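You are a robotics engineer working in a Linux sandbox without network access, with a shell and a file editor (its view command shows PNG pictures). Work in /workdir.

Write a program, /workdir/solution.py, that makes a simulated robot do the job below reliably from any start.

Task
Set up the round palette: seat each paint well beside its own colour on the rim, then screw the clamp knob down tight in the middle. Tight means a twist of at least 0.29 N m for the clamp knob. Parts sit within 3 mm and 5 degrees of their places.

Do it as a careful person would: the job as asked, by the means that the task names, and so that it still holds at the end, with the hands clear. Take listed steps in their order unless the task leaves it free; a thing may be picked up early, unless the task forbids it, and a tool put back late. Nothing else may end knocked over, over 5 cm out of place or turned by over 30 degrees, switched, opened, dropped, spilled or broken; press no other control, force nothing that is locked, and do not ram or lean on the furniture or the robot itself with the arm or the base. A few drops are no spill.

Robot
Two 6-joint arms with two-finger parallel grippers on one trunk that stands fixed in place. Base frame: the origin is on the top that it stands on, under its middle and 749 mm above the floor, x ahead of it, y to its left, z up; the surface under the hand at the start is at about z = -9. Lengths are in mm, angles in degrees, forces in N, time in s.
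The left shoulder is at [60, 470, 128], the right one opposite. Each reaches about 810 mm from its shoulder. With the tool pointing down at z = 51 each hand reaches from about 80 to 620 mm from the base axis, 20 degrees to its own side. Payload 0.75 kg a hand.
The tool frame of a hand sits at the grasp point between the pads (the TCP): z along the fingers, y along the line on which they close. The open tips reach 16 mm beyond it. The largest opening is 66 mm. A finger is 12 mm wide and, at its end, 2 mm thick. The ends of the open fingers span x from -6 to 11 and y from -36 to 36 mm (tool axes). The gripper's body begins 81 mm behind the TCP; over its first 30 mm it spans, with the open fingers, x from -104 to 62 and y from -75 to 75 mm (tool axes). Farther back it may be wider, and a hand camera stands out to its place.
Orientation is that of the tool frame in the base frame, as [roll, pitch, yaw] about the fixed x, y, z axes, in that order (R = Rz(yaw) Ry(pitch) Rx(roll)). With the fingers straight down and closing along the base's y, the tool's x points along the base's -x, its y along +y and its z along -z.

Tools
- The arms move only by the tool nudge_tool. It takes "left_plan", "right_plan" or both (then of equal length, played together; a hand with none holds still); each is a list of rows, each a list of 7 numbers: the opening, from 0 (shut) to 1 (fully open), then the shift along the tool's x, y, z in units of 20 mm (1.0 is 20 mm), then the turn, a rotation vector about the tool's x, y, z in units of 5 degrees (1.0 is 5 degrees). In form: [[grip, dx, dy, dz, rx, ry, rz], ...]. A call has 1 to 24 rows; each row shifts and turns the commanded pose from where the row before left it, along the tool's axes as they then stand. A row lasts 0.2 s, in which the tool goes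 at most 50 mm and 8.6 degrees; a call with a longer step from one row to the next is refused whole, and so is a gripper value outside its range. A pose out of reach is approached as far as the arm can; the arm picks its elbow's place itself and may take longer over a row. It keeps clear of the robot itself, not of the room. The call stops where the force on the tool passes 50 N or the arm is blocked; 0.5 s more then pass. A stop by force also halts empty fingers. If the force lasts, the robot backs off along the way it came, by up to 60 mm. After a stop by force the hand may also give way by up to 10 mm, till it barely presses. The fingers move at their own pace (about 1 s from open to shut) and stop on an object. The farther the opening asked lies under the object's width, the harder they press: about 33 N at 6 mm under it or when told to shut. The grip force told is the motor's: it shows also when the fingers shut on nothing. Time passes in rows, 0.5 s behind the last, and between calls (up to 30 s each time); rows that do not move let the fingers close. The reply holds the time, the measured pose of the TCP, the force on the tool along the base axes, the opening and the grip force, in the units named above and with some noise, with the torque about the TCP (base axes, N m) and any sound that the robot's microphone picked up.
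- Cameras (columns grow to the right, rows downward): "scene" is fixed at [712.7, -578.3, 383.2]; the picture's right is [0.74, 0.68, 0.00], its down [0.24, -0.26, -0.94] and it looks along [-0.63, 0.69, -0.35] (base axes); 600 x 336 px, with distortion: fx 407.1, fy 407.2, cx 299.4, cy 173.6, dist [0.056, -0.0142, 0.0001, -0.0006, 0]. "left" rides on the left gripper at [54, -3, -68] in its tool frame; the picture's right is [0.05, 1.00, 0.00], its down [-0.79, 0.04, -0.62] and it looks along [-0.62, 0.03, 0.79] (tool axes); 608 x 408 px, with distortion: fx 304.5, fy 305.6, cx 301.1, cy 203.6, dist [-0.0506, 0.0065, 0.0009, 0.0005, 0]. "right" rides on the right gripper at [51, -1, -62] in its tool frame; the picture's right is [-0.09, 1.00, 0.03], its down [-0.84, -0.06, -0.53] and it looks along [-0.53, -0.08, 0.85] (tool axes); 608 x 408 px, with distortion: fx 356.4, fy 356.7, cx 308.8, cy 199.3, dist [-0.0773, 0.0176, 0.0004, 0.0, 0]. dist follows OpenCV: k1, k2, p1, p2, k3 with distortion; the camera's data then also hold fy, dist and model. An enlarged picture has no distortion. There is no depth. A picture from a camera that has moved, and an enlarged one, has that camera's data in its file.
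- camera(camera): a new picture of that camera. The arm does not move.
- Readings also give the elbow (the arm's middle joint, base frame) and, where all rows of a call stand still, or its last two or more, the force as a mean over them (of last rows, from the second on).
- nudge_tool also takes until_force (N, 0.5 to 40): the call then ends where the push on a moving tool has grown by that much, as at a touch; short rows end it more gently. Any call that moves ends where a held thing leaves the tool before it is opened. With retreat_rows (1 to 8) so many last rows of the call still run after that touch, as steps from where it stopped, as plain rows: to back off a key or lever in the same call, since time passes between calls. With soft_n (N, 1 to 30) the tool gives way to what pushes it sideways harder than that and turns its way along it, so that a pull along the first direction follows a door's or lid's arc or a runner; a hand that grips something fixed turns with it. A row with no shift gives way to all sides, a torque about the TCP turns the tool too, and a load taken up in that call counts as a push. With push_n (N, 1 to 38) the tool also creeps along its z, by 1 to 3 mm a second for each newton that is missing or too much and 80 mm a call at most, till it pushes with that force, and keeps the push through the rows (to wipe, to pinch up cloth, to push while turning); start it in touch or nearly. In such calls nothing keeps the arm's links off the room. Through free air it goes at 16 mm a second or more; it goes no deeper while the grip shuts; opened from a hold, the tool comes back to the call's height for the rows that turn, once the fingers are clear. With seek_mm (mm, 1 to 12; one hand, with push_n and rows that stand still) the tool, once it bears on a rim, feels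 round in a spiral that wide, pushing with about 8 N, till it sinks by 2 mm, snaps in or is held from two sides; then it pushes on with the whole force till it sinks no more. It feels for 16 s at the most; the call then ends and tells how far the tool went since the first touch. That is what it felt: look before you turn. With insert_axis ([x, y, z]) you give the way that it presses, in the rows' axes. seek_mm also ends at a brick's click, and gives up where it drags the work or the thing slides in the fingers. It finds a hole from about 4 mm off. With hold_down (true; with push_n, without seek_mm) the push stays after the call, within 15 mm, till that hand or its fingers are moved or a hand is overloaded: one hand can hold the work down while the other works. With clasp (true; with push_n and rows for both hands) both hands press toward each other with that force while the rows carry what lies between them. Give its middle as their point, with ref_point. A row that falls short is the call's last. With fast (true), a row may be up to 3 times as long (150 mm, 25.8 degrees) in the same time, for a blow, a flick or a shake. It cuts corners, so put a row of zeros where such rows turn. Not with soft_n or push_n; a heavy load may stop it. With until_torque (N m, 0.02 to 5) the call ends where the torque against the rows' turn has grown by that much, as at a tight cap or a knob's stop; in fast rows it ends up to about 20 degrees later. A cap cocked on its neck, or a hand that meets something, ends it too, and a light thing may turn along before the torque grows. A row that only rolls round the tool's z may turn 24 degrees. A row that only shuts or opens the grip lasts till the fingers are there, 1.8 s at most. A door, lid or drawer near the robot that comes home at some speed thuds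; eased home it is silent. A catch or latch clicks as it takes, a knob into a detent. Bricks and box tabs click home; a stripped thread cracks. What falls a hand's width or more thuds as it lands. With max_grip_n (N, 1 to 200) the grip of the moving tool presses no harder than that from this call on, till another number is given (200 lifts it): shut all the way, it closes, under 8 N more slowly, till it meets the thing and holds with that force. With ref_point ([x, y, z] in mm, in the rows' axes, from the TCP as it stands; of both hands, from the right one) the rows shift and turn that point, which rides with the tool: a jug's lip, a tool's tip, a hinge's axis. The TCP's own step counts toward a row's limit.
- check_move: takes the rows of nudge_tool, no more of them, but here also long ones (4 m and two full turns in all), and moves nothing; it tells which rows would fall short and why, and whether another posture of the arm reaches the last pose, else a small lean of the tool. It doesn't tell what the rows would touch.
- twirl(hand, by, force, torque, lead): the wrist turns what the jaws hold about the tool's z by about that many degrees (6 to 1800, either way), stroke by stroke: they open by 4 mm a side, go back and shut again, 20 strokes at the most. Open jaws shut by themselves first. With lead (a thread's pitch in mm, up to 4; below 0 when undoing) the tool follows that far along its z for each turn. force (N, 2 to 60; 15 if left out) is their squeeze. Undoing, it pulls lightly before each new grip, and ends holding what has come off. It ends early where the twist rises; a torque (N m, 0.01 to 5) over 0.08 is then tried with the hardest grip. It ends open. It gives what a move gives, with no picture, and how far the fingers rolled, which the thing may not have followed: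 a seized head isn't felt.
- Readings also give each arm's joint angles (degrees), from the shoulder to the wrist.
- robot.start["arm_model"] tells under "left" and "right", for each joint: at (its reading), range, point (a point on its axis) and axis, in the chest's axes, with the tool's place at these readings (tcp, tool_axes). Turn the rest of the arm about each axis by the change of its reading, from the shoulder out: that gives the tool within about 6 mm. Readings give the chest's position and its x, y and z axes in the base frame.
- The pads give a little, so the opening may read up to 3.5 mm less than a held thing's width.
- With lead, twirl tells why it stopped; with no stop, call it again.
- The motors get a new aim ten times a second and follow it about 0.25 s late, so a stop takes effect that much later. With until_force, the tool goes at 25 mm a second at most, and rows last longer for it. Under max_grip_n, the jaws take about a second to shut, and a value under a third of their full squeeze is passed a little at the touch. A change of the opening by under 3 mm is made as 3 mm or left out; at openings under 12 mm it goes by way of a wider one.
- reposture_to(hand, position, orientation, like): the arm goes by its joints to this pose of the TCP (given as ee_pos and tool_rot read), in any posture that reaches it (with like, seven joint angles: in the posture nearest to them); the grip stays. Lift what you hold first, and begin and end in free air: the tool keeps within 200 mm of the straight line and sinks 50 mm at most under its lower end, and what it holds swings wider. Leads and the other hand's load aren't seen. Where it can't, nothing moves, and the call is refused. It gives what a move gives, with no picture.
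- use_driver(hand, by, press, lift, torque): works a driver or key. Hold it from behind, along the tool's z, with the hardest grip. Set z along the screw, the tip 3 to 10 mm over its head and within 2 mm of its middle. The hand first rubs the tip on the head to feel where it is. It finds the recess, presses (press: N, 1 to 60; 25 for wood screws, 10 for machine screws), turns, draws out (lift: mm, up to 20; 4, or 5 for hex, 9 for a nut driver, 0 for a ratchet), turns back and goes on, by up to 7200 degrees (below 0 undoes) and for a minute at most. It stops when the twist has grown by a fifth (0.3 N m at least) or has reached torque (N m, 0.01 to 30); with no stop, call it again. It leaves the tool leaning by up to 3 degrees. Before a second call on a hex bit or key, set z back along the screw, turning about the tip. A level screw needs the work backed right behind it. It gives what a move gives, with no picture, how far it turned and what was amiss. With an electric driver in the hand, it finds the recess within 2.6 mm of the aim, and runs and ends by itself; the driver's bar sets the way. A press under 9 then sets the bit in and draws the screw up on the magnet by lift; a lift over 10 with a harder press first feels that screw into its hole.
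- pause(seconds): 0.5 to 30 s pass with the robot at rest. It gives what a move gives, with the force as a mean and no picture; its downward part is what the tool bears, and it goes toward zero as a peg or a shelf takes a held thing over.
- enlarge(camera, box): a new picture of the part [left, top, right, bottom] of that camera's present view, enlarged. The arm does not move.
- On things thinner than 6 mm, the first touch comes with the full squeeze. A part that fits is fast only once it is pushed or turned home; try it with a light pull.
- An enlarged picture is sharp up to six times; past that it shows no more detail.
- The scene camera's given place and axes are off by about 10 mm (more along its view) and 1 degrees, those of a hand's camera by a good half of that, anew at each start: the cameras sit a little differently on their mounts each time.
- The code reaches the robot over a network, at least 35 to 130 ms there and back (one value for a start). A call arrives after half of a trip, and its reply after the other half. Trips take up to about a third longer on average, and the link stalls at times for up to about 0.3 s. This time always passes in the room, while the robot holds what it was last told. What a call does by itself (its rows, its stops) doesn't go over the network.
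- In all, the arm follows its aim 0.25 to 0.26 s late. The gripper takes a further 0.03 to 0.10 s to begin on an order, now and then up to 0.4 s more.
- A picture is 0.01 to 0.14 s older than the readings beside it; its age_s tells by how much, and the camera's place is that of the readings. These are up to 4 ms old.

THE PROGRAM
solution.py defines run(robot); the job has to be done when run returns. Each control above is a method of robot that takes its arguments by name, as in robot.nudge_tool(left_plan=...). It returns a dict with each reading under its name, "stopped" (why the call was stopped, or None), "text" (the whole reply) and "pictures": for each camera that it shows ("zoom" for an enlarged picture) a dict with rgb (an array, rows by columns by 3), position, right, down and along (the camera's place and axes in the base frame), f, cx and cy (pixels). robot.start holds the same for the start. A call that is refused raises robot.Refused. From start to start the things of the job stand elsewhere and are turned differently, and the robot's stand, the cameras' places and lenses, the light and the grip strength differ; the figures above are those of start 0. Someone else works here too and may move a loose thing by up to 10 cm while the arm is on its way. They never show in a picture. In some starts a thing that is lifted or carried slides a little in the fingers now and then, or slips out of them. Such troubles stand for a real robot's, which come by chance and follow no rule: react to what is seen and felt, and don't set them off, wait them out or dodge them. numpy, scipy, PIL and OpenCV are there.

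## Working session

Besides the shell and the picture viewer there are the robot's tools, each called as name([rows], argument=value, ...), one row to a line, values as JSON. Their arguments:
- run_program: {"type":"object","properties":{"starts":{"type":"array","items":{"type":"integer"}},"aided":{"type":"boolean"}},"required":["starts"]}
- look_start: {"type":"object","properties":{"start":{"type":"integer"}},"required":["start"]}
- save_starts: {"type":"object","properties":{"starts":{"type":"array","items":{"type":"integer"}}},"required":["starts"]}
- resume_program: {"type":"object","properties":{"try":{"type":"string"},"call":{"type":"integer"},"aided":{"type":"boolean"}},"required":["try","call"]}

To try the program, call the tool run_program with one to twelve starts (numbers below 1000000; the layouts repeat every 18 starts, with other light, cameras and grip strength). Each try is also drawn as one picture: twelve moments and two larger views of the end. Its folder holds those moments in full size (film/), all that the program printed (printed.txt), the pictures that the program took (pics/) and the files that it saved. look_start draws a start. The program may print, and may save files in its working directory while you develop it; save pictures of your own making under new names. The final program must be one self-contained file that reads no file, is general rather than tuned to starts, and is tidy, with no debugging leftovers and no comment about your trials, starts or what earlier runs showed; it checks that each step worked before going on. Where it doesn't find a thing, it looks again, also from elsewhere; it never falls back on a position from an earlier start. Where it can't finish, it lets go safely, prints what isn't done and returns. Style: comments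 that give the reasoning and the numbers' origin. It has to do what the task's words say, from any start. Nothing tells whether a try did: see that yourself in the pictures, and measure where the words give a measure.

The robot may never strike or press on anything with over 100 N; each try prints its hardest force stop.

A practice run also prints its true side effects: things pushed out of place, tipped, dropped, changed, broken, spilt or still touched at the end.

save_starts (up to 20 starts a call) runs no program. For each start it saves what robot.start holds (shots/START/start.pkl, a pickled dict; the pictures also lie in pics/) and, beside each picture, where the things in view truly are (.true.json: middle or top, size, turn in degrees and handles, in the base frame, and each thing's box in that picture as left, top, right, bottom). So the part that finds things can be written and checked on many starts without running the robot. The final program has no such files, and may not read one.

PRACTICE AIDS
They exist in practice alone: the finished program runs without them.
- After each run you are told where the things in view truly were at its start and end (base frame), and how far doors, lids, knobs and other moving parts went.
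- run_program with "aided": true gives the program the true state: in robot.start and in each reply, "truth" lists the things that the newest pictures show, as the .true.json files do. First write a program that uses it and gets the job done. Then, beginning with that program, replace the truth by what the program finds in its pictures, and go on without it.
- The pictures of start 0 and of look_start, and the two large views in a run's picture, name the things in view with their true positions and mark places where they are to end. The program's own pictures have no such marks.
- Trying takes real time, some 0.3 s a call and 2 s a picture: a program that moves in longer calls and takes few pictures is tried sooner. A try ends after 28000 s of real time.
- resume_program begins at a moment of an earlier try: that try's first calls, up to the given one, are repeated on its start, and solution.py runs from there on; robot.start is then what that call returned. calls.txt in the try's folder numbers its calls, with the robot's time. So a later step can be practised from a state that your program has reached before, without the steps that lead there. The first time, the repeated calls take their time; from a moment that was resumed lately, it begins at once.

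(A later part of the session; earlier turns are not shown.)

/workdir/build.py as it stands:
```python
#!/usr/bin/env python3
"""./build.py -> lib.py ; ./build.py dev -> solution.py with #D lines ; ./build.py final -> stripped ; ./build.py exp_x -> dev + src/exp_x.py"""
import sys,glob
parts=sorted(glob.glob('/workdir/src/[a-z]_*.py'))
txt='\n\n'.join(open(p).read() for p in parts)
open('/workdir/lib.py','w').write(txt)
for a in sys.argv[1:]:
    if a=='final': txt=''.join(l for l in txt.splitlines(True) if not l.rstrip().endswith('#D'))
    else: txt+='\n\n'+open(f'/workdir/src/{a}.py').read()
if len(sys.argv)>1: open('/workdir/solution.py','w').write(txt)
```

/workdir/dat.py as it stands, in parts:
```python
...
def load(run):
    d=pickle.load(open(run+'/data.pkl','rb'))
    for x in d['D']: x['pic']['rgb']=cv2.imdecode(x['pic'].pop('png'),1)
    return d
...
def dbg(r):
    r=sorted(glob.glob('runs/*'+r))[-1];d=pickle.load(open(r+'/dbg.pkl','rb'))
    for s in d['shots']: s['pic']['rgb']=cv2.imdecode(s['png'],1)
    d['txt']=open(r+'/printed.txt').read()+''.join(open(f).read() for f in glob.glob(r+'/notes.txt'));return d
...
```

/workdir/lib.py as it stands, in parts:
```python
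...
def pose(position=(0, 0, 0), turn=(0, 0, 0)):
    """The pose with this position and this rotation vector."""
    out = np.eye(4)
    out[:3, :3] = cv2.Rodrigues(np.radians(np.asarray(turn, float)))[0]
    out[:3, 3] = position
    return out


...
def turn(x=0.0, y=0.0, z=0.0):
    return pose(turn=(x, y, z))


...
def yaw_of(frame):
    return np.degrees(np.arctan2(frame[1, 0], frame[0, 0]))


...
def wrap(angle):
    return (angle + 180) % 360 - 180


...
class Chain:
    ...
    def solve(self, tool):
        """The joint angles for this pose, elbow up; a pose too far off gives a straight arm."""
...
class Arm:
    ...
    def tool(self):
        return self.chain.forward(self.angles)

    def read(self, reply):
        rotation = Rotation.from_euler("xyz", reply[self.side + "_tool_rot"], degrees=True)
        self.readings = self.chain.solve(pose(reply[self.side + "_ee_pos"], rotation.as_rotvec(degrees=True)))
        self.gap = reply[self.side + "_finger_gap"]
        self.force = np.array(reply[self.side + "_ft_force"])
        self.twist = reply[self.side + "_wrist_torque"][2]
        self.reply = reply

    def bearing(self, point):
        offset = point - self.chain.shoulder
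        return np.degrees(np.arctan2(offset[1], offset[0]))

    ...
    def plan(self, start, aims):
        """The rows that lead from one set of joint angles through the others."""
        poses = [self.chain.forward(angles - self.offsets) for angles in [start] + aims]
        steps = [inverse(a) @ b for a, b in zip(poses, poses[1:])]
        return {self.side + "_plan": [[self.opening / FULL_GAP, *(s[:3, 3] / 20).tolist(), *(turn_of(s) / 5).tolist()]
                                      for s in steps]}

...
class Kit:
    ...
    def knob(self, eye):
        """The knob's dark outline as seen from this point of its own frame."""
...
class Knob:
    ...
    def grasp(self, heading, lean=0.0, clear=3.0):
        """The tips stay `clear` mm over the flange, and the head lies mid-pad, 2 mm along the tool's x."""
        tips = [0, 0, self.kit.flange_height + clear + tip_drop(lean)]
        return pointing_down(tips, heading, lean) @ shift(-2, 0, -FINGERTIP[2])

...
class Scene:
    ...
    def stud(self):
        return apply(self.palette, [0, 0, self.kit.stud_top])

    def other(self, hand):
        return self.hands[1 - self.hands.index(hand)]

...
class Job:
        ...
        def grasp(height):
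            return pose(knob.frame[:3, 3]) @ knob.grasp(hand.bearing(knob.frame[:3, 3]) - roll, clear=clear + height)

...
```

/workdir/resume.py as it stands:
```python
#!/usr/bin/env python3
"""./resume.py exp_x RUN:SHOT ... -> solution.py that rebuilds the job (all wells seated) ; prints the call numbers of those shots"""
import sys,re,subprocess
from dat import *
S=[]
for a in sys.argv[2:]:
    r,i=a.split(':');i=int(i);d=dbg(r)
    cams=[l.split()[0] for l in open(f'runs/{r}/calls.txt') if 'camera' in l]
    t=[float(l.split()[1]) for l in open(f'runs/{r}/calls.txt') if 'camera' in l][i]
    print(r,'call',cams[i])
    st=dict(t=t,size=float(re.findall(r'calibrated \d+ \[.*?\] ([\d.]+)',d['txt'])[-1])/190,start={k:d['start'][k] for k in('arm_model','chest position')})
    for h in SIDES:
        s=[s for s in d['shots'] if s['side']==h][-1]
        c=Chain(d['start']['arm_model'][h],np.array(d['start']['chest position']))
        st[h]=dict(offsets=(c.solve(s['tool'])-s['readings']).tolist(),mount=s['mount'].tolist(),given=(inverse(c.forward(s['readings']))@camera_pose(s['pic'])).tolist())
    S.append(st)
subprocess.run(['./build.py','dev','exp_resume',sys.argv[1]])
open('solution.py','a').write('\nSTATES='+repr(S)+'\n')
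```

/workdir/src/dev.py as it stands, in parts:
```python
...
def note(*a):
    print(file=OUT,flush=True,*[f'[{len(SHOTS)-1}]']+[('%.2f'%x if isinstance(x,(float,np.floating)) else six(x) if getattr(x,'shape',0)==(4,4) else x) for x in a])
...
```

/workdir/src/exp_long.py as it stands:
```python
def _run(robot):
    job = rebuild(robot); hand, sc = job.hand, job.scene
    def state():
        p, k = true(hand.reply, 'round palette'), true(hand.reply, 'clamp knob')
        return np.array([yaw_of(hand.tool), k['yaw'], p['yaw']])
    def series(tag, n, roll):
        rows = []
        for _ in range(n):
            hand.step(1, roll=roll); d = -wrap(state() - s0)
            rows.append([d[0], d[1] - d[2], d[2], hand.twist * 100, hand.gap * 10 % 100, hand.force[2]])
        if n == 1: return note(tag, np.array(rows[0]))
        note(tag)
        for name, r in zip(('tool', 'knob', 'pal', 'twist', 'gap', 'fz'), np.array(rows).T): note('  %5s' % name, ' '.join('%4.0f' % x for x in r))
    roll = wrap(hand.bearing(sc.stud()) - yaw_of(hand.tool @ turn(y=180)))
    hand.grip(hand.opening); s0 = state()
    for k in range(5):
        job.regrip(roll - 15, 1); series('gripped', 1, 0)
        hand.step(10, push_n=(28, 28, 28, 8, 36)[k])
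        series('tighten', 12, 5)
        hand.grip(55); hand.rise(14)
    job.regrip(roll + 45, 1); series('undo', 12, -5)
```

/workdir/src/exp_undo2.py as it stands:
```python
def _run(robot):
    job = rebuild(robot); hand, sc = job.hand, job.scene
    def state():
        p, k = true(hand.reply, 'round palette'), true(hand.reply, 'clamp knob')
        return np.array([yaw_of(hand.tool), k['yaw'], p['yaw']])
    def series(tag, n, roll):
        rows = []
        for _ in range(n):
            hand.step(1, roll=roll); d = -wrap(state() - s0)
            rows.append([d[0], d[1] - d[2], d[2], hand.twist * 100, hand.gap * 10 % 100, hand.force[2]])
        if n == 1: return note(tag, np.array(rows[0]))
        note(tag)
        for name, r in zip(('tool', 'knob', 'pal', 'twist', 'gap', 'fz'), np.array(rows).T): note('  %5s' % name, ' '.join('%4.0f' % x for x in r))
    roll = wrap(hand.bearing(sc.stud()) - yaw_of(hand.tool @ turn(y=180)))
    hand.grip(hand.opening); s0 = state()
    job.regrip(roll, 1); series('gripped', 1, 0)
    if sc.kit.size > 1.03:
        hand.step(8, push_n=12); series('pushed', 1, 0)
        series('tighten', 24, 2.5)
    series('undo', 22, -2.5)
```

```bash
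cd /workdir
python3 - <<'E'
import pickle
D=pickle.load(open('/workdir/runs/030_start9/dbg.pkl','rb'));print(D['log'][-1][2]['left_joint angles'], D['start']['arm_model']['left']['range'])
s=open('/workdir/src/exp_undo2.py').read()
s=s[:s.index("    def state")]+'''    knob = sc.knob; holder = sc.other(hand)
    away = wrap(hand.bearing(sc.stud()) - np.degrees(np.arctan2(*(holder.tool[:2, 3] - sc.stud()[:2])[::-1])))
    now = wrap(hand.bearing(sc.stud()) - yaw_of(hand.tool @ turn(y=180)))
    note('away', away, 'roll now', now)
    for end in (165, -165):
        rolls = np.linspace(now, end, 24)
        poses = [pose(knob.frame[:3, 3]) @ knob.grasp(hand.bearing(knob.frame[:3, 3]) - r, clear=0) for r in rolls]
        note(rolls.round().astype(int), robot.check_move(**hand.plan(hand.angles, [hand.chain.solve(p) for p in poses]))['text'][:400])
    for box in ([200, 40, 440, 230],):
        cv2.imwrite('both.png', robot.enlarge(camera='scene', box=box)['pictures']['zoom']['rgb'][..., ::-1])
'''
open('/workdir/src/exp_long.py','w').write(s)
E
./resume.py exp_long 024_start9:95 024_start13:95
```

```text
[75.8, 22.5, 0.0, 94.3, -3.3, 63.9, -174.8] [[-175.0, 175.0], [-104.0, 70.0], [0.0, 0.0], [2.0, 178.0], [-175.0, 175.0], [-105.0, 126.0], [-175.0, 175.0]]
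024_start9 call 384
024_start13 call 387
```

resume_program(try="024_start13", call=387, aided=true)

```text
start 13: the program ran to its end; ended at 599 s after 8 calls; force stops 0; side effects: wheel base is still touched; picture: runs/039_start13/film.png
truly, at the start (base frame, mm): round palette middle [287.0, 23.0, 22.0], turned -99.0 degrees; scarlet paint well middle [264.0, 218.0, 15.0], turned -156.0 degrees; gamboge paint well middle [279.0, 309.0, 15.0], turned 96.0 degrees; lemon yellow paint well middle [549.0, -120.0, 9.0], turned -129.0 degrees; phthalo blue paint well middle [364.0, -251.0, 15.0], turned -46.0 degrees; ultramarine paint well middle [270.0, -209.0, 15.0], turned 21.0 degrees; permanent rose paint well middle [367.0, 213.0, 15.0], turned 44.0 degrees; clamp knob middle [276.0, -396.0, 10.0], turned -82.0 degrees; well tray middle [311.0, 262.0, 5.0], turned -86.0 degrees; knob tray middle [350.0, -200.0, 5.0], turned -84.0 degrees
truly, at the end (base frame, mm): round palette middle [291.0, 25.0, 22.0], turned -102.0 degrees; scarlet paint well middle [323.0, -5.0, 25.0], turned -132.0 degrees; gamboge paint well middle [281.0, -18.0, 25.0], turned 168.0 degrees; lemon yellow paint well middle [248.0, 11.0, 25.0], turned 109.0 degrees; phthalo blue paint well middle [257.0, 55.0, 25.0], turned 48.0 degrees; ultramarine paint well middle [300.0, 69.0, 25.0], turned -12.0 degrees; permanent rose paint well middle [333.0, 39.0, 25.0], turned -72.0 degrees; clamp knob middle [291.0, 25.0, 48.0], turned 131.0 degrees; well tray middle [311.0, 262.0, 5.0], turned -86.0 degrees; knob tray middle [350.0, -200.0, 5.0], turned -84.0 degrees
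```

```bash
cd /workdir && cat runs/039_start13/notes.txt
```

```text
[-1] away 7.19 roll now 132.98
[-1] [133 134 136 137 139 140 141 143 144 146 147 148 150 151 152 154 155 157 158 159 161 162 164 165] every row is in reach
[-1] [ 133  120  107   94   81   68   55   42   29   16    3  -10  -22  -35  -48  -61  -74  -87 -100 -113 -126 -139 -152 -165] every row is in reach
```

View /workdir/runs/039_start13/both.png

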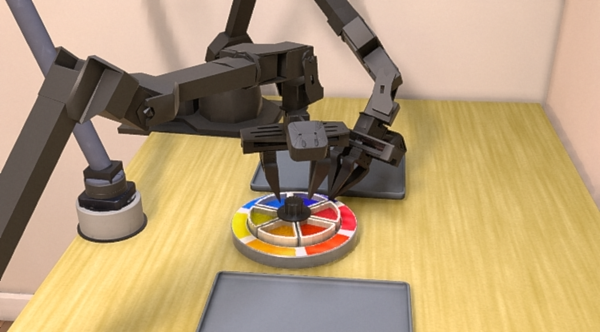

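```bash
cd /workdir && wc -l src/*.py
```

```text
   86 src/a_head.py
  216 src/b_arm.py
  216 src/c_view.py
  102 src/d_shapes.py
   23 src/dev.py
  134 src/e_find.py
   30 src/exp_bare.py
   60 src/exp_data.py
   22 src/exp_joint.py
   12 src/exp_long.py
   25 src/exp_resume.py
   20 src/exp_step.py
   23 src/exp_twist.py
   12 src/exp_undo.py
   20 src/exp_undo2.py
  125 src/f_hand.py
  107 src/g_things.py
  209 src/h_scene.py
  467 src/i_job.py
 1909 total
```

```bash
cd /workdir && cat src/i_job.py
```

```text
# ------------------------------------------------------------------------------------------
# The job
# ------------------------------------------------------------------------------------------

# Where a thing is to go: the poses that it passes at the end, and the pocket if it is one.
Goal = collections.namedtuple("Goal", "path pocket")
Way = collections.namedtuple("Way", "cost hand grasp goal")

# How a well enters its pocket: (mm outward, mm of its heel over the rim, degrees nose down).
# The pocket leaves about 1 mm of play, less than the arm's scatter. So the nose is dipped in
# where the pocket is wider and slid to the hub: the ribs then guide it, and the heel drops in.
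FUNNEL = ((4, 28, 10), (4, 11, 10), (4, 2, 10), (-2, 2, 10))
PITCH = 1.25        # of the stud's M8 thread
TIGHT = 0.29        # N m
# Each go at tightening: the push on the knob (N) and the twist aimed at (N m). The twist is read from
# the wrist motor and chatters by 0.1 N m, so the aim lies well over the limit. Pads that slip before
# that get a harder push, which adds the tips' friction on the flange, and a smaller margin.
TIGHTENING = ((10, 0.5), (18, 0.46), (24, 0.42), (28, 0.38))
HOLD_FORCE = 14.0   # N on the rim: at 85 mm from the middle, pad and table then resist about 1 N m


class Job:
    def __init__(self, robot):
        self.robot = robot
        self.hands = [Hand(robot, side) for side in SIDES]
        self.scene = Scene(self.hands)
        self.hand = self.hands[0]       # the hand at work
        self.load = None                # the thing that it carries,
        self.held = self.source = None  # its pose in the tool's frame, and where it was taken from
        self.lost = None                # a thing that has left the fingers unseen
        self.threaded = self.tight = False
        self.idle_twists = []           # what the wrist reads after turning the knob freely

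    def attempt(self, step, *arguments):
        """Tells whether a step worked. If not, the hand gets free so that the work can go on."""
        try:
            step(*arguments)
            return True
        except (Trouble, self.robot.Refused) as trouble:
            print(f"Setback: {trouble}")
            note("TROUBLE", trouble)  #D
            self.let_go()
            return False

    def let_go(self):
        """Put back what is still held, or note where it was lost; then open the fingers."""
        hand, thing = self.hand, self.load
        if thing:
            hand.grip(0)
            thing.frame = hand.tool @ self.held
            self.lost = thing
            for place in (thing.origin, self.source):
                if self.load and self.holds(thing) and self.is_free(place, thing) and hand.reaches(self.tool_for(place), 0):
                    with contextlib.suppress(Trouble):
                        self.set_down(place)
        self.load = None
        hand.grip(max(hand.opening, min(hand.gap + 16, FULL_GAP)))

    def find_lost(self):
        if self.lost:
            self.scene.search(self.lost)
            self.lost = None

    def is_free(self, place, thing):
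        return all(distance(place, other.frame) > 35 for other in self.scene.things if other is not thing)

    def holds(self, thing):
        return thing.widths[0] < self.hand.gap < thing.widths[1]

    # --- Choosing how to move a thing ---

    def has_room(self, thing, tool):
        """Whether the open fingers and the gripper's body keep clear of the other things."""
        others = self.scene.obstacles(thing)
        tips = apply(tool, FINGERTIP + np.outer(np.linspace(-1, 1, 15), [0, thing.opening / 2 + 4, 0]))
        others = others[others[:, 2] > tips[:, 2].min() - 2]
        return (np.all(length(tips[:, None, :2] - others[:, :2]) > 9)
                and gripper_corners(tool)[:, 2].min() > self.scene.stud()[2] + 5)

    def ways(self, thing, frame, goals):
        """The ways to bring a thing from this pose to one of the goals, the best first."""
        def strain(hand, grasp, path):
            tools = [place @ grasp.tool for place in path]
            tools.append(shift(z=max(0, hand.cruise - tools[0][2, 3])) @ tools[0])
            fine = all(map(hand.reaches, tools)) and self.has_room(thing, tools[-2])
            return max(map(hand.strain, tools)) if fine else np.inf

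        ways = []
        for hand, grasp in itertools.product(self.hands, thing.grasps()):
            cost = grasp.cost + strain(hand, grasp, [shift(z=60) @ frame, frame]) / 2
            if cost < np.inf:
                ways += [Way(cost + strain(hand, grasp, goal.path), hand, grasp.tool, goal) for goal in goals]
        return sorted((way for way in ways if way.cost < np.inf), key=lambda way: way.cost)

    def into_pocket(self, pocket):
        kit, seat = self.scene.kit, self.scene.seat(pocket)
        heel = shift(kit.corners[1, 0], 0, -kit.well_height)
        path = [seat @ shift(out, 0, kit.pocket_depth + up) @ heel @ turn(y=-dip) @ inverse(heel)
                for out, up, dip in FUNNEL]
        return Goal(path + [seat @ shift(z=-1)], pocket)

    def well_ways(self, well):
        """The ways home; after them, those to a stopover from which a fresh grasp gets it there."""
        wells, home = self.scene.wells, [self.into_pocket(well.home)]
        taken = {other.pocket for other in wells if other is not well}
        if well.home not in taken:
            yield from self.ways(well, well.frame, home)
        stopovers = [self.into_pocket(k) for k in set(range(6)) - taken - {well.home, well.pocket}]
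        stopovers += [Goal([other.origin], None) for other in wells
                      if all(distance(other.origin, thing.frame) > 70 for thing in self.scene.things)]
        useful = [goal for goal in stopovers if well.home in taken or self.ways(well, goal.path[-1], home)]
        yield from (way._replace(cost=way.cost + 100) for way in self.ways(well, well.frame, useful))

    def knob_ways(self, knob):
        goals = [Goal([pose(self.scene.stud(), (0, 0, yaw))], None) for yaw in range(0, 360, 45)]
        return self.ways(knob, knob.frame, goals)

    def choose(self, thing, ways):
        """The first of the ways on which the robot would not meet itself."""
        for way in itertools.islice(ways, 150):
            self.hand = self.scene.use(way.hand)
            if way.hand.route(thing.frame @ way.grasp) and way.hand.route(way.goal.path[-1] @ way.grasp):
                note("==", thing.name, way.hand.side, way.cost, way.grasp[:3, 3], "lean", 180 - tilt_of(way.grasp), "pocket", way.goal.pocket, "spare", way.hand.chain.spare(thing.frame @ way.grasp), way.hand.chain.spare(way.goal.path[-1] @ way.grasp))  #D
                return way
        raise Trouble(f"neither hand can bring {thing.name} from {thing.frame[:2, 3].round()} to its place")

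    # --- Picking up and putting down ---

    def take(self, thing, ways_of):
        """Pick a thing up, and give the goal that this grasp was chosen for."""
        for _ in range(5):
            planned = thing.frame
            _, hand, grasp, goal = self.choose(thing, ways_of(thing))
            hand.opening = thing.opening
            # It may have been moved meanwhile, so look from afar and again just before gripping.
            for height, go in ((60, hand.travel), (20, hand.move)):
                go(shift(z=height) @ thing.frame @ grasp)
                if not self.scene.spot(thing, hand.look(), thing.frame[:3, 3], 140):
                    self.scene.search(thing)
                    break
                if distance(thing.frame, planned) > 15 or length(turn_of(inverse(planned) @ thing.frame)) > 12:
                    break
            else:
                hand.lower(thing.frame @ grasp)
                note("  at", inverse(thing.frame) @ hand.tool @ inverse(grasp), hand.force)  #D
                hand.grip(0)
                if not self.holds(thing):
                    raise Trouble(f"the fingers shut to {hand.gap} mm, not on {thing.name}")
                # The fingers centre the thing between them; otherwise it lies as it was met.
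                met = inverse(hand.tool) @ thing.frame @ grasp
                self.load, self.source = thing, thing.frame
                self.held = pose(met[:3, 3] * [1, 0, 1]) @ inverse(grasp)
                hand.rise(25)
                self.see_load()
                return goal
        raise Trouble(f"{thing.name} was elsewhere each time that the hand got there")

    def see_load(self):
        """Measure how the load lies in the fingers: it may have slid, or swivelled between the pads."""
        hand, thing, view = self.hand, self.load, self.hand.look()
        pinch = pose(FINGERTIP)

        def fit(swivel, spread):
            held = pinch @ turn(y=swivel) @ inverse(pinch) @ self.held
            return thing.fit(view, hand.tool @ held, spread, inverse(held) @ pinch)

        found = fit(0, (1, 0.2, 1, 0.15, 0.15, 0.5))
        if found.support < 0.72:    # the fingers hide half of it, so a swivel counts only if it fits far better
            freer = [fit(swivel, (2, 0.3, 2, 0.5, 0.5, 2)) for swivel in (0, 7, -7, 15, -15, 25, -25)]
            note("  freer", found.support, np.array([f.support for f in freer]) * 10)  #D
            found = max([found] + freer, key=lambda other: other.support
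                        - 0.015 * length(turn_of(inverse(hand.tool @ self.held) @ other.frame)))
        note("  held", inverse(hand.tool @ self.held) @ found.frame, found.support, found.shown, hand.gap, hand.force)  #D
        if found.support < 0.5 or not self.holds(thing):
            raise Trouble(f"{thing.name} is not to be seen in the fingers")
        thing.frame, self.held = found.frame, inverse(hand.tool) @ found.frame
        return view

    def tool_for(self, frame):
        """The tool's pose that puts the load at this one."""
        return frame @ inverse(self.held)

    def carry(self, place):
        """Bring the load to a place over the palette, which is worked out anew once that is in view."""
        for _ in range(3):
            aim = place()
            self.hand.travel(self.tool_for(aim))
            self.check()
            if distance(aim, place()) < 12:
                return
        raise Trouble("the palette was elsewhere each time that the hand got there")

    def check(self):
        """See the load and the palette in one picture, so that the arm's errors cancel."""
        if not self.scene.see_palette(self.see_load()):
            raise Trouble("the palette is not under the hand")

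    def release(self):
        self.hand.grip(self.load.release)
        self.load = None

    def set_down(self, frame):
        self.hand.travel(self.tool_for(shift(z=25) @ frame))
        self.hand.lower(self.tool_for(shift(z=-1) @ frame))
        self.load.frame = frame
        self.release()
        self.hand.rise(22)

    # --- The wells ---

    def seat_wells(self):
        """Awkward wells go first, while the pockets beside theirs are free for a finger."""
        def awkwardness(well):
            way = next(self.well_ways(well), None)
            if not way or any(other.pocket == well.home for other in self.scene.wells):
                return -1 if way and well.pocket is not None else -2
            in_the_way = distance(well.frame, self.scene.palette) < self.scene.kit.radius
            return way.cost + 1000 * in_the_way

        for _ in range(20):     # six wells, and setbacks
            self.attempt(self.move_well, max(self.unseated(), key=awkwardness))
            self.find_lost()
            self.inspect_wells()
            if not self.unseated():
                return
        raise Trouble("too many setbacks with the wells")

    def unseated(self):
        return [well for well in self.scene.wells if well.pocket != well.home]

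    def move_well(self, well):
        goal = self.take(well, self.well_ways)
        well.pocket = None
        if goal.pocket is None:
            return self.set_down(goal.path[-1])
        for _ in range(2):
            self.carry(lambda: self.into_pocket(goal.pocket).path[0])
            for stage in range(1, len(goal.path)):
                self.hand.move(self.tool_for(self.into_pocket(goal.pocket).path[stage]), 3, touch=stage > 1)
                self.check()
                note("  OFF", stage, inverse(self.into_pocket(goal.pocket).path[stage]) @ well.frame)  #D
            aside, proud = self.misfit(well.frame, goal.pocket)
            note("  DOWN", aside, proud)  #D
            if aside < 4 and proud < self.scene.kit.pocket_depth - 3:       # it will drop the rest
                break
        else:
            raise Trouble(f"{well.name} does not go into its pocket")
        self.release()
        well.pocket = goal.pocket
        self.hand.rise(22)

    def misfit(self, frame, pocket):
        """How far the worst corners of a well at this pose lie beside and above their places."""
        corners = self.scene.kit.corners
        errors = apply(inverse(self.scene.seat(pocket)) @ frame, corners) - corners
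        return length(errors[:, :2]).max(), errors[:, 2].max()

    def sits(self, well, view):
        """Whether the view shows the well seated. One that rides on a rib or the rim is over 3 mm proud."""
        seat = self.scene.seat(well.pocket)
        found = well.fit(view, seat, (3, 3, 3, 3, 3, 4))
        aside, proud = self.misfit(found.frame, well.pocket)
        note("  SITS", well.name, inverse(seat) @ found.frame, found.support, aside, proud, np.angle(well.colour, deg=True))  #D
        well.frame = found.frame
        return found.support > 0.7 and aside < 2.5 and proud < 2.2

    def inspect_wells(self):
        """Check all the wells in the palette; one that looks amiss gets a second look from another side."""
        doubtful, views = [well for well in self.scene.wells if well.pocket is not None], self.scene.palette_views()
        for _ in range(2):
            view = next(views, None)
            if not view:
                raise Trouble("the palette is no longer to be seen")
            doubtful = [well for well in doubtful if not self.sits(well, view)]
            if not doubtful:
                break
        for well in doubtful:
            print(f"Setback: {well.name} does not sit flat in its pocket")
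            well.pocket = None
        self.scene.name_wells()

    # --- The knob ---

    def clamp(self):
        for _ in range(6):
            if self.attempt(self.screw):
                return
            self.clear_away()
            self.find_lost()
            next(self.scene.palette_views(), None)
        raise Trouble("too many setbacks with the knob")

    def screw(self):
        if not self.threaded:
            self.set_on_stud()
            self.stroke()
            self.threaded, self.load = True, None
        self.run_down()
        self.tighten()

    def sunk(self):
        """How far the knob's underside was last seen below the stud's top."""
        return self.scene.stud()[2] - self.scene.knob.frame[2, 3]

    def set_on_stud(self):
        """Lower the knob till the stud is in its hole, which it must meet within about 1 mm."""
        scene, knob = self.scene, self.scene.knob
        yaw = yaw_of(self.take(knob, self.knob_ways).path[0])
        hand = self.hand

        def over_stud(offset):
            return pose(scene.stud() + offset, (0, 0, yaw))

        self.carry(lambda: over_stud([0, 0, 15]))
        for tries in range(4):
            for height in (8, 3, -4):
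                hand.move(self.tool_for(over_stud([0, 0, height])), 3, touch=height < 0)
                self.check()
                note("  K", tries, height, turn(z=-yaw_of(hand.tool))[:3, :3] @ (knob.frame[:3, 3] - scene.stud()), tilt_of(knob.frame), hand.force)  #D
            if self.sunk() < 1.3:
                hand.step(2, push_n=6, seek_mm=4)
                self.check()
                note("  K seek", knob.frame[:3, 3] - scene.stud(), hand.reply["stopped"])  #D
            if self.sunk() > 1.3 and distance(knob.frame, pose(scene.stud())) < 3:
                return
        raise Trouble("the knob does not drop onto the stud")

    def stroke(self):
        """Turn the held knob clockwise as far as the wrist goes. Tells whether the twist rose."""
        hand, axis = self.hand, pose(self.scene.knob.frame[:3, 3])
        poses = (axis @ pose((0, 0, -angle * PITCH / 360), (0, 0, -angle)) @ inverse(axis) @ hand.tool
                 for angle in np.arange(7.5, 310, 7.5))
        stopped = hand.follow(list(itertools.takewhile(hand.reaches, poses)), until_torque=0.12)
        note("  stroke", hand.angles[5], hand.gap, hand.twist, hand.force, stopped)  #D
        if not stopped:
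            self.idle_twists.append(hand.twist)
        return bool(stopped)

    def see_knob(self):
        """Bring the knob on its stud, and the palette under it, up to date."""
        scene, view = self.scene, self.hand.look()
        sunk = self.sunk()
        if not scene.see_palette(view):
            raise Trouble("the palette is not under the hand")
        found = scene.knob.fit(view, pose(scene.stud() - [0, 0, sunk]), (1.5, 1.5, 3, 0.5, 0.5, 0.1))
        note("  knob", turn(z=-yaw_of(self.hand.tool))[:3, :3] @ (found.frame[:3, 3] - scene.stud()), found.support, found.shown, yaw_of(scene.palette))  #D
        if found.support < 0.5:
            self.threaded = sunk > 5
            raise Trouble("the knob is not to be seen on the stud")
        scene.knob.frame = found.frame

    def regrip(self, roll, clear):
        """Take the knob afresh, with the wrist at this roll."""
        hand, knob = self.hand, self.scene.knob

        def grasp(height):
            return pose(knob.frame[:3, 3]) @ knob.grasp(hand.bearing(knob.frame[:3, 3]) - roll, clear=clear + height)

        hand.grip(knob.release)
        if length(hand.tool[:3, 3] - grasp(0)[:3, 3]) < 10 and tilt_of(hand.tool) > 175:
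            hand.rise(5)        # tips that brush the flange would turn the knob back
            hand.go(hand.swing(hand.tool, grasp(6)))
        else:
            hand.travel(grasp(25))
        self.see_knob()
        hand.lower(grasp(0))
        hand.grip(0)
        note("  regrip", hand.side, hand.gap, hand.force, self.sunk())  #D
        if not self.holds(knob):
            raise Trouble(f"the fingers shut to {hand.gap} mm, not on the knob")

    def run_down(self):
        """Turn the knob stroke by stroke till it meets the wells, about seven turns down."""
        scene, kit = self.scene, self.scene.kit
        self.hand.grip(scene.knob.release)
        # The nearer arm is the stiffer one, but a small difference is not worth a change of hands.
        self.hand = scene.use(min(self.hands, key=lambda hand: length(scene.stud() - hand.chain.shoulder)
                                  - 60 * (hand is self.hand)))
        seated = kit.stud_top - (kit.well_height - kit.pocket_depth)
        for strokes in range(14):
            self.regrip(-150, 3)
            if strokes >= 2 and self.sunk() < 3.5:
                self.threaded = False
                raise Trouble("the knob turns without going down")
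            if self.stroke() and self.sunk() > seated - 2.5:
                return
        raise Trouble("the knob has not come down on the wells")

    def hold_palette(self, hand):
        """Press the rim down with shut fingers, leaning outward to leave room. Gives the spot's bearing."""
        scene, middle = self.scene, self.scene.palette[:3, 3]

        def on_rim(bearing, height):    # the tip's corner, midway across the rim
            return pointing_down(scene.palette[:3, 3] + polar(0.89 * scene.kit.radius, bearing, height),
                                 bearing, 38) @ pose(-FINGER[2])

        bearings = hand.bearing(middle) + 180 + np.array([60, -60, 45, -45, 75, -75, 90, -90])
        bearings = sorted((b for b in bearings if hand.reaches(on_rim(b, 0)) and hand.reaches(on_rim(b, 60))),
                          key=lambda b: hand.strain(on_rim(b, 0)) // 10)
        bearing = next((b for b in bearings if hand.route(on_rim(b, 0))), None)
        if bearing is None:
            raise Trouble(f"the {hand.side} hand cannot reach the rim")
        hand.opening = 0.0
        hand.travel(on_rim(bearing, 25))
        if not scene.see_palette(hand.look()):
            raise Trouble("the palette is not under the hand")
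        hand.move(on_rim(bearing, 12), 5)
        hand.move(on_rim(bearing, 6), 3)
        unloaded = hand.force[2]
        for depth in range(3, 20, 2):
            hand.move(on_rim(bearing, -depth), 3, touch=True)
            note("  hold", hand.side, bearing, depth, hand.force, inverse(on_rim(bearing, 0)) @ hand.tool)  #D
            if hand.force[2] - unloaded > HOLD_FORCE:
                return bearing
        raise Trouble(f"the {hand.side} hand does not feel the rim")

    def tighten(self):
        """Twist in small steps while the other hand keeps the palette from turning along."""
        scene, hand = self.scene, self.hand
        hand.grip(scene.knob.release)
        away = hand.bearing(scene.stud()) - self.hold_palette(scene.use(scene.other(hand)))
        # The gripper's long side must point away from the other hand all through the twist.
        roll = min(wrap(away + np.array([125, -150])), key=abs)
        friction = max(np.mean(self.idle_twists or 0), 0.12)        # the wrist alone reads at least this
        for push, aim in TIGHTENING:
            self.regrip(roll, 1)
            hand.step(8, push_n=push)
            twists = []
            while len(twists) < 12 and not self.tight:
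                hand.step(1, roll=2.5)
                twists.append(hand.twist - friction)
                self.tight = len(twists) >= 3 and np.mean(twists[-3:]) > aim and min(twists[-3:]) > TIGHT
            note("  TWIST", push, friction, np.array(twists) * 100, hand.gap, hand.force)  #D
            hand.step(8, push_n=1)
            if self.tight:
                hand.grip(scene.knob.release)
                hand.rise(30)
                self.see_knob()  #D
                globals().get("undo", lambda *a: 0)(self, roll)  #D
                return
        raise Trouble("the twist on the knob does not rise far enough")

    # --- All of it ---

    def work(self):
        self.clear_away()
        self.scene.survey()
        self.seat_wells()
        self.clamp()

    def clear_away(self):
        """Park both hands: the one at work first, unless the other is in its way."""
        for hand in (self.hand, self.scene.other(self.hand), self.hand):
            with contextlib.suppress(Trouble, self.robot.Refused):
                hand.park()

    def report(self):
        missing = [f"{well.name} is not seated" for well in self.unseated()]
        missing += ["no well is seated"] * (not self.scene.wells) + ["the clamp knob is not tight"] * (not self.tight)
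        print("Not done: " + "; ".join(missing) if missing else "Done: six wells are seated and the knob is tight.")


def run(robot):
    job = Job(robot)
    job.attempt(job.work)
    job.clear_away()
    job.report()
```

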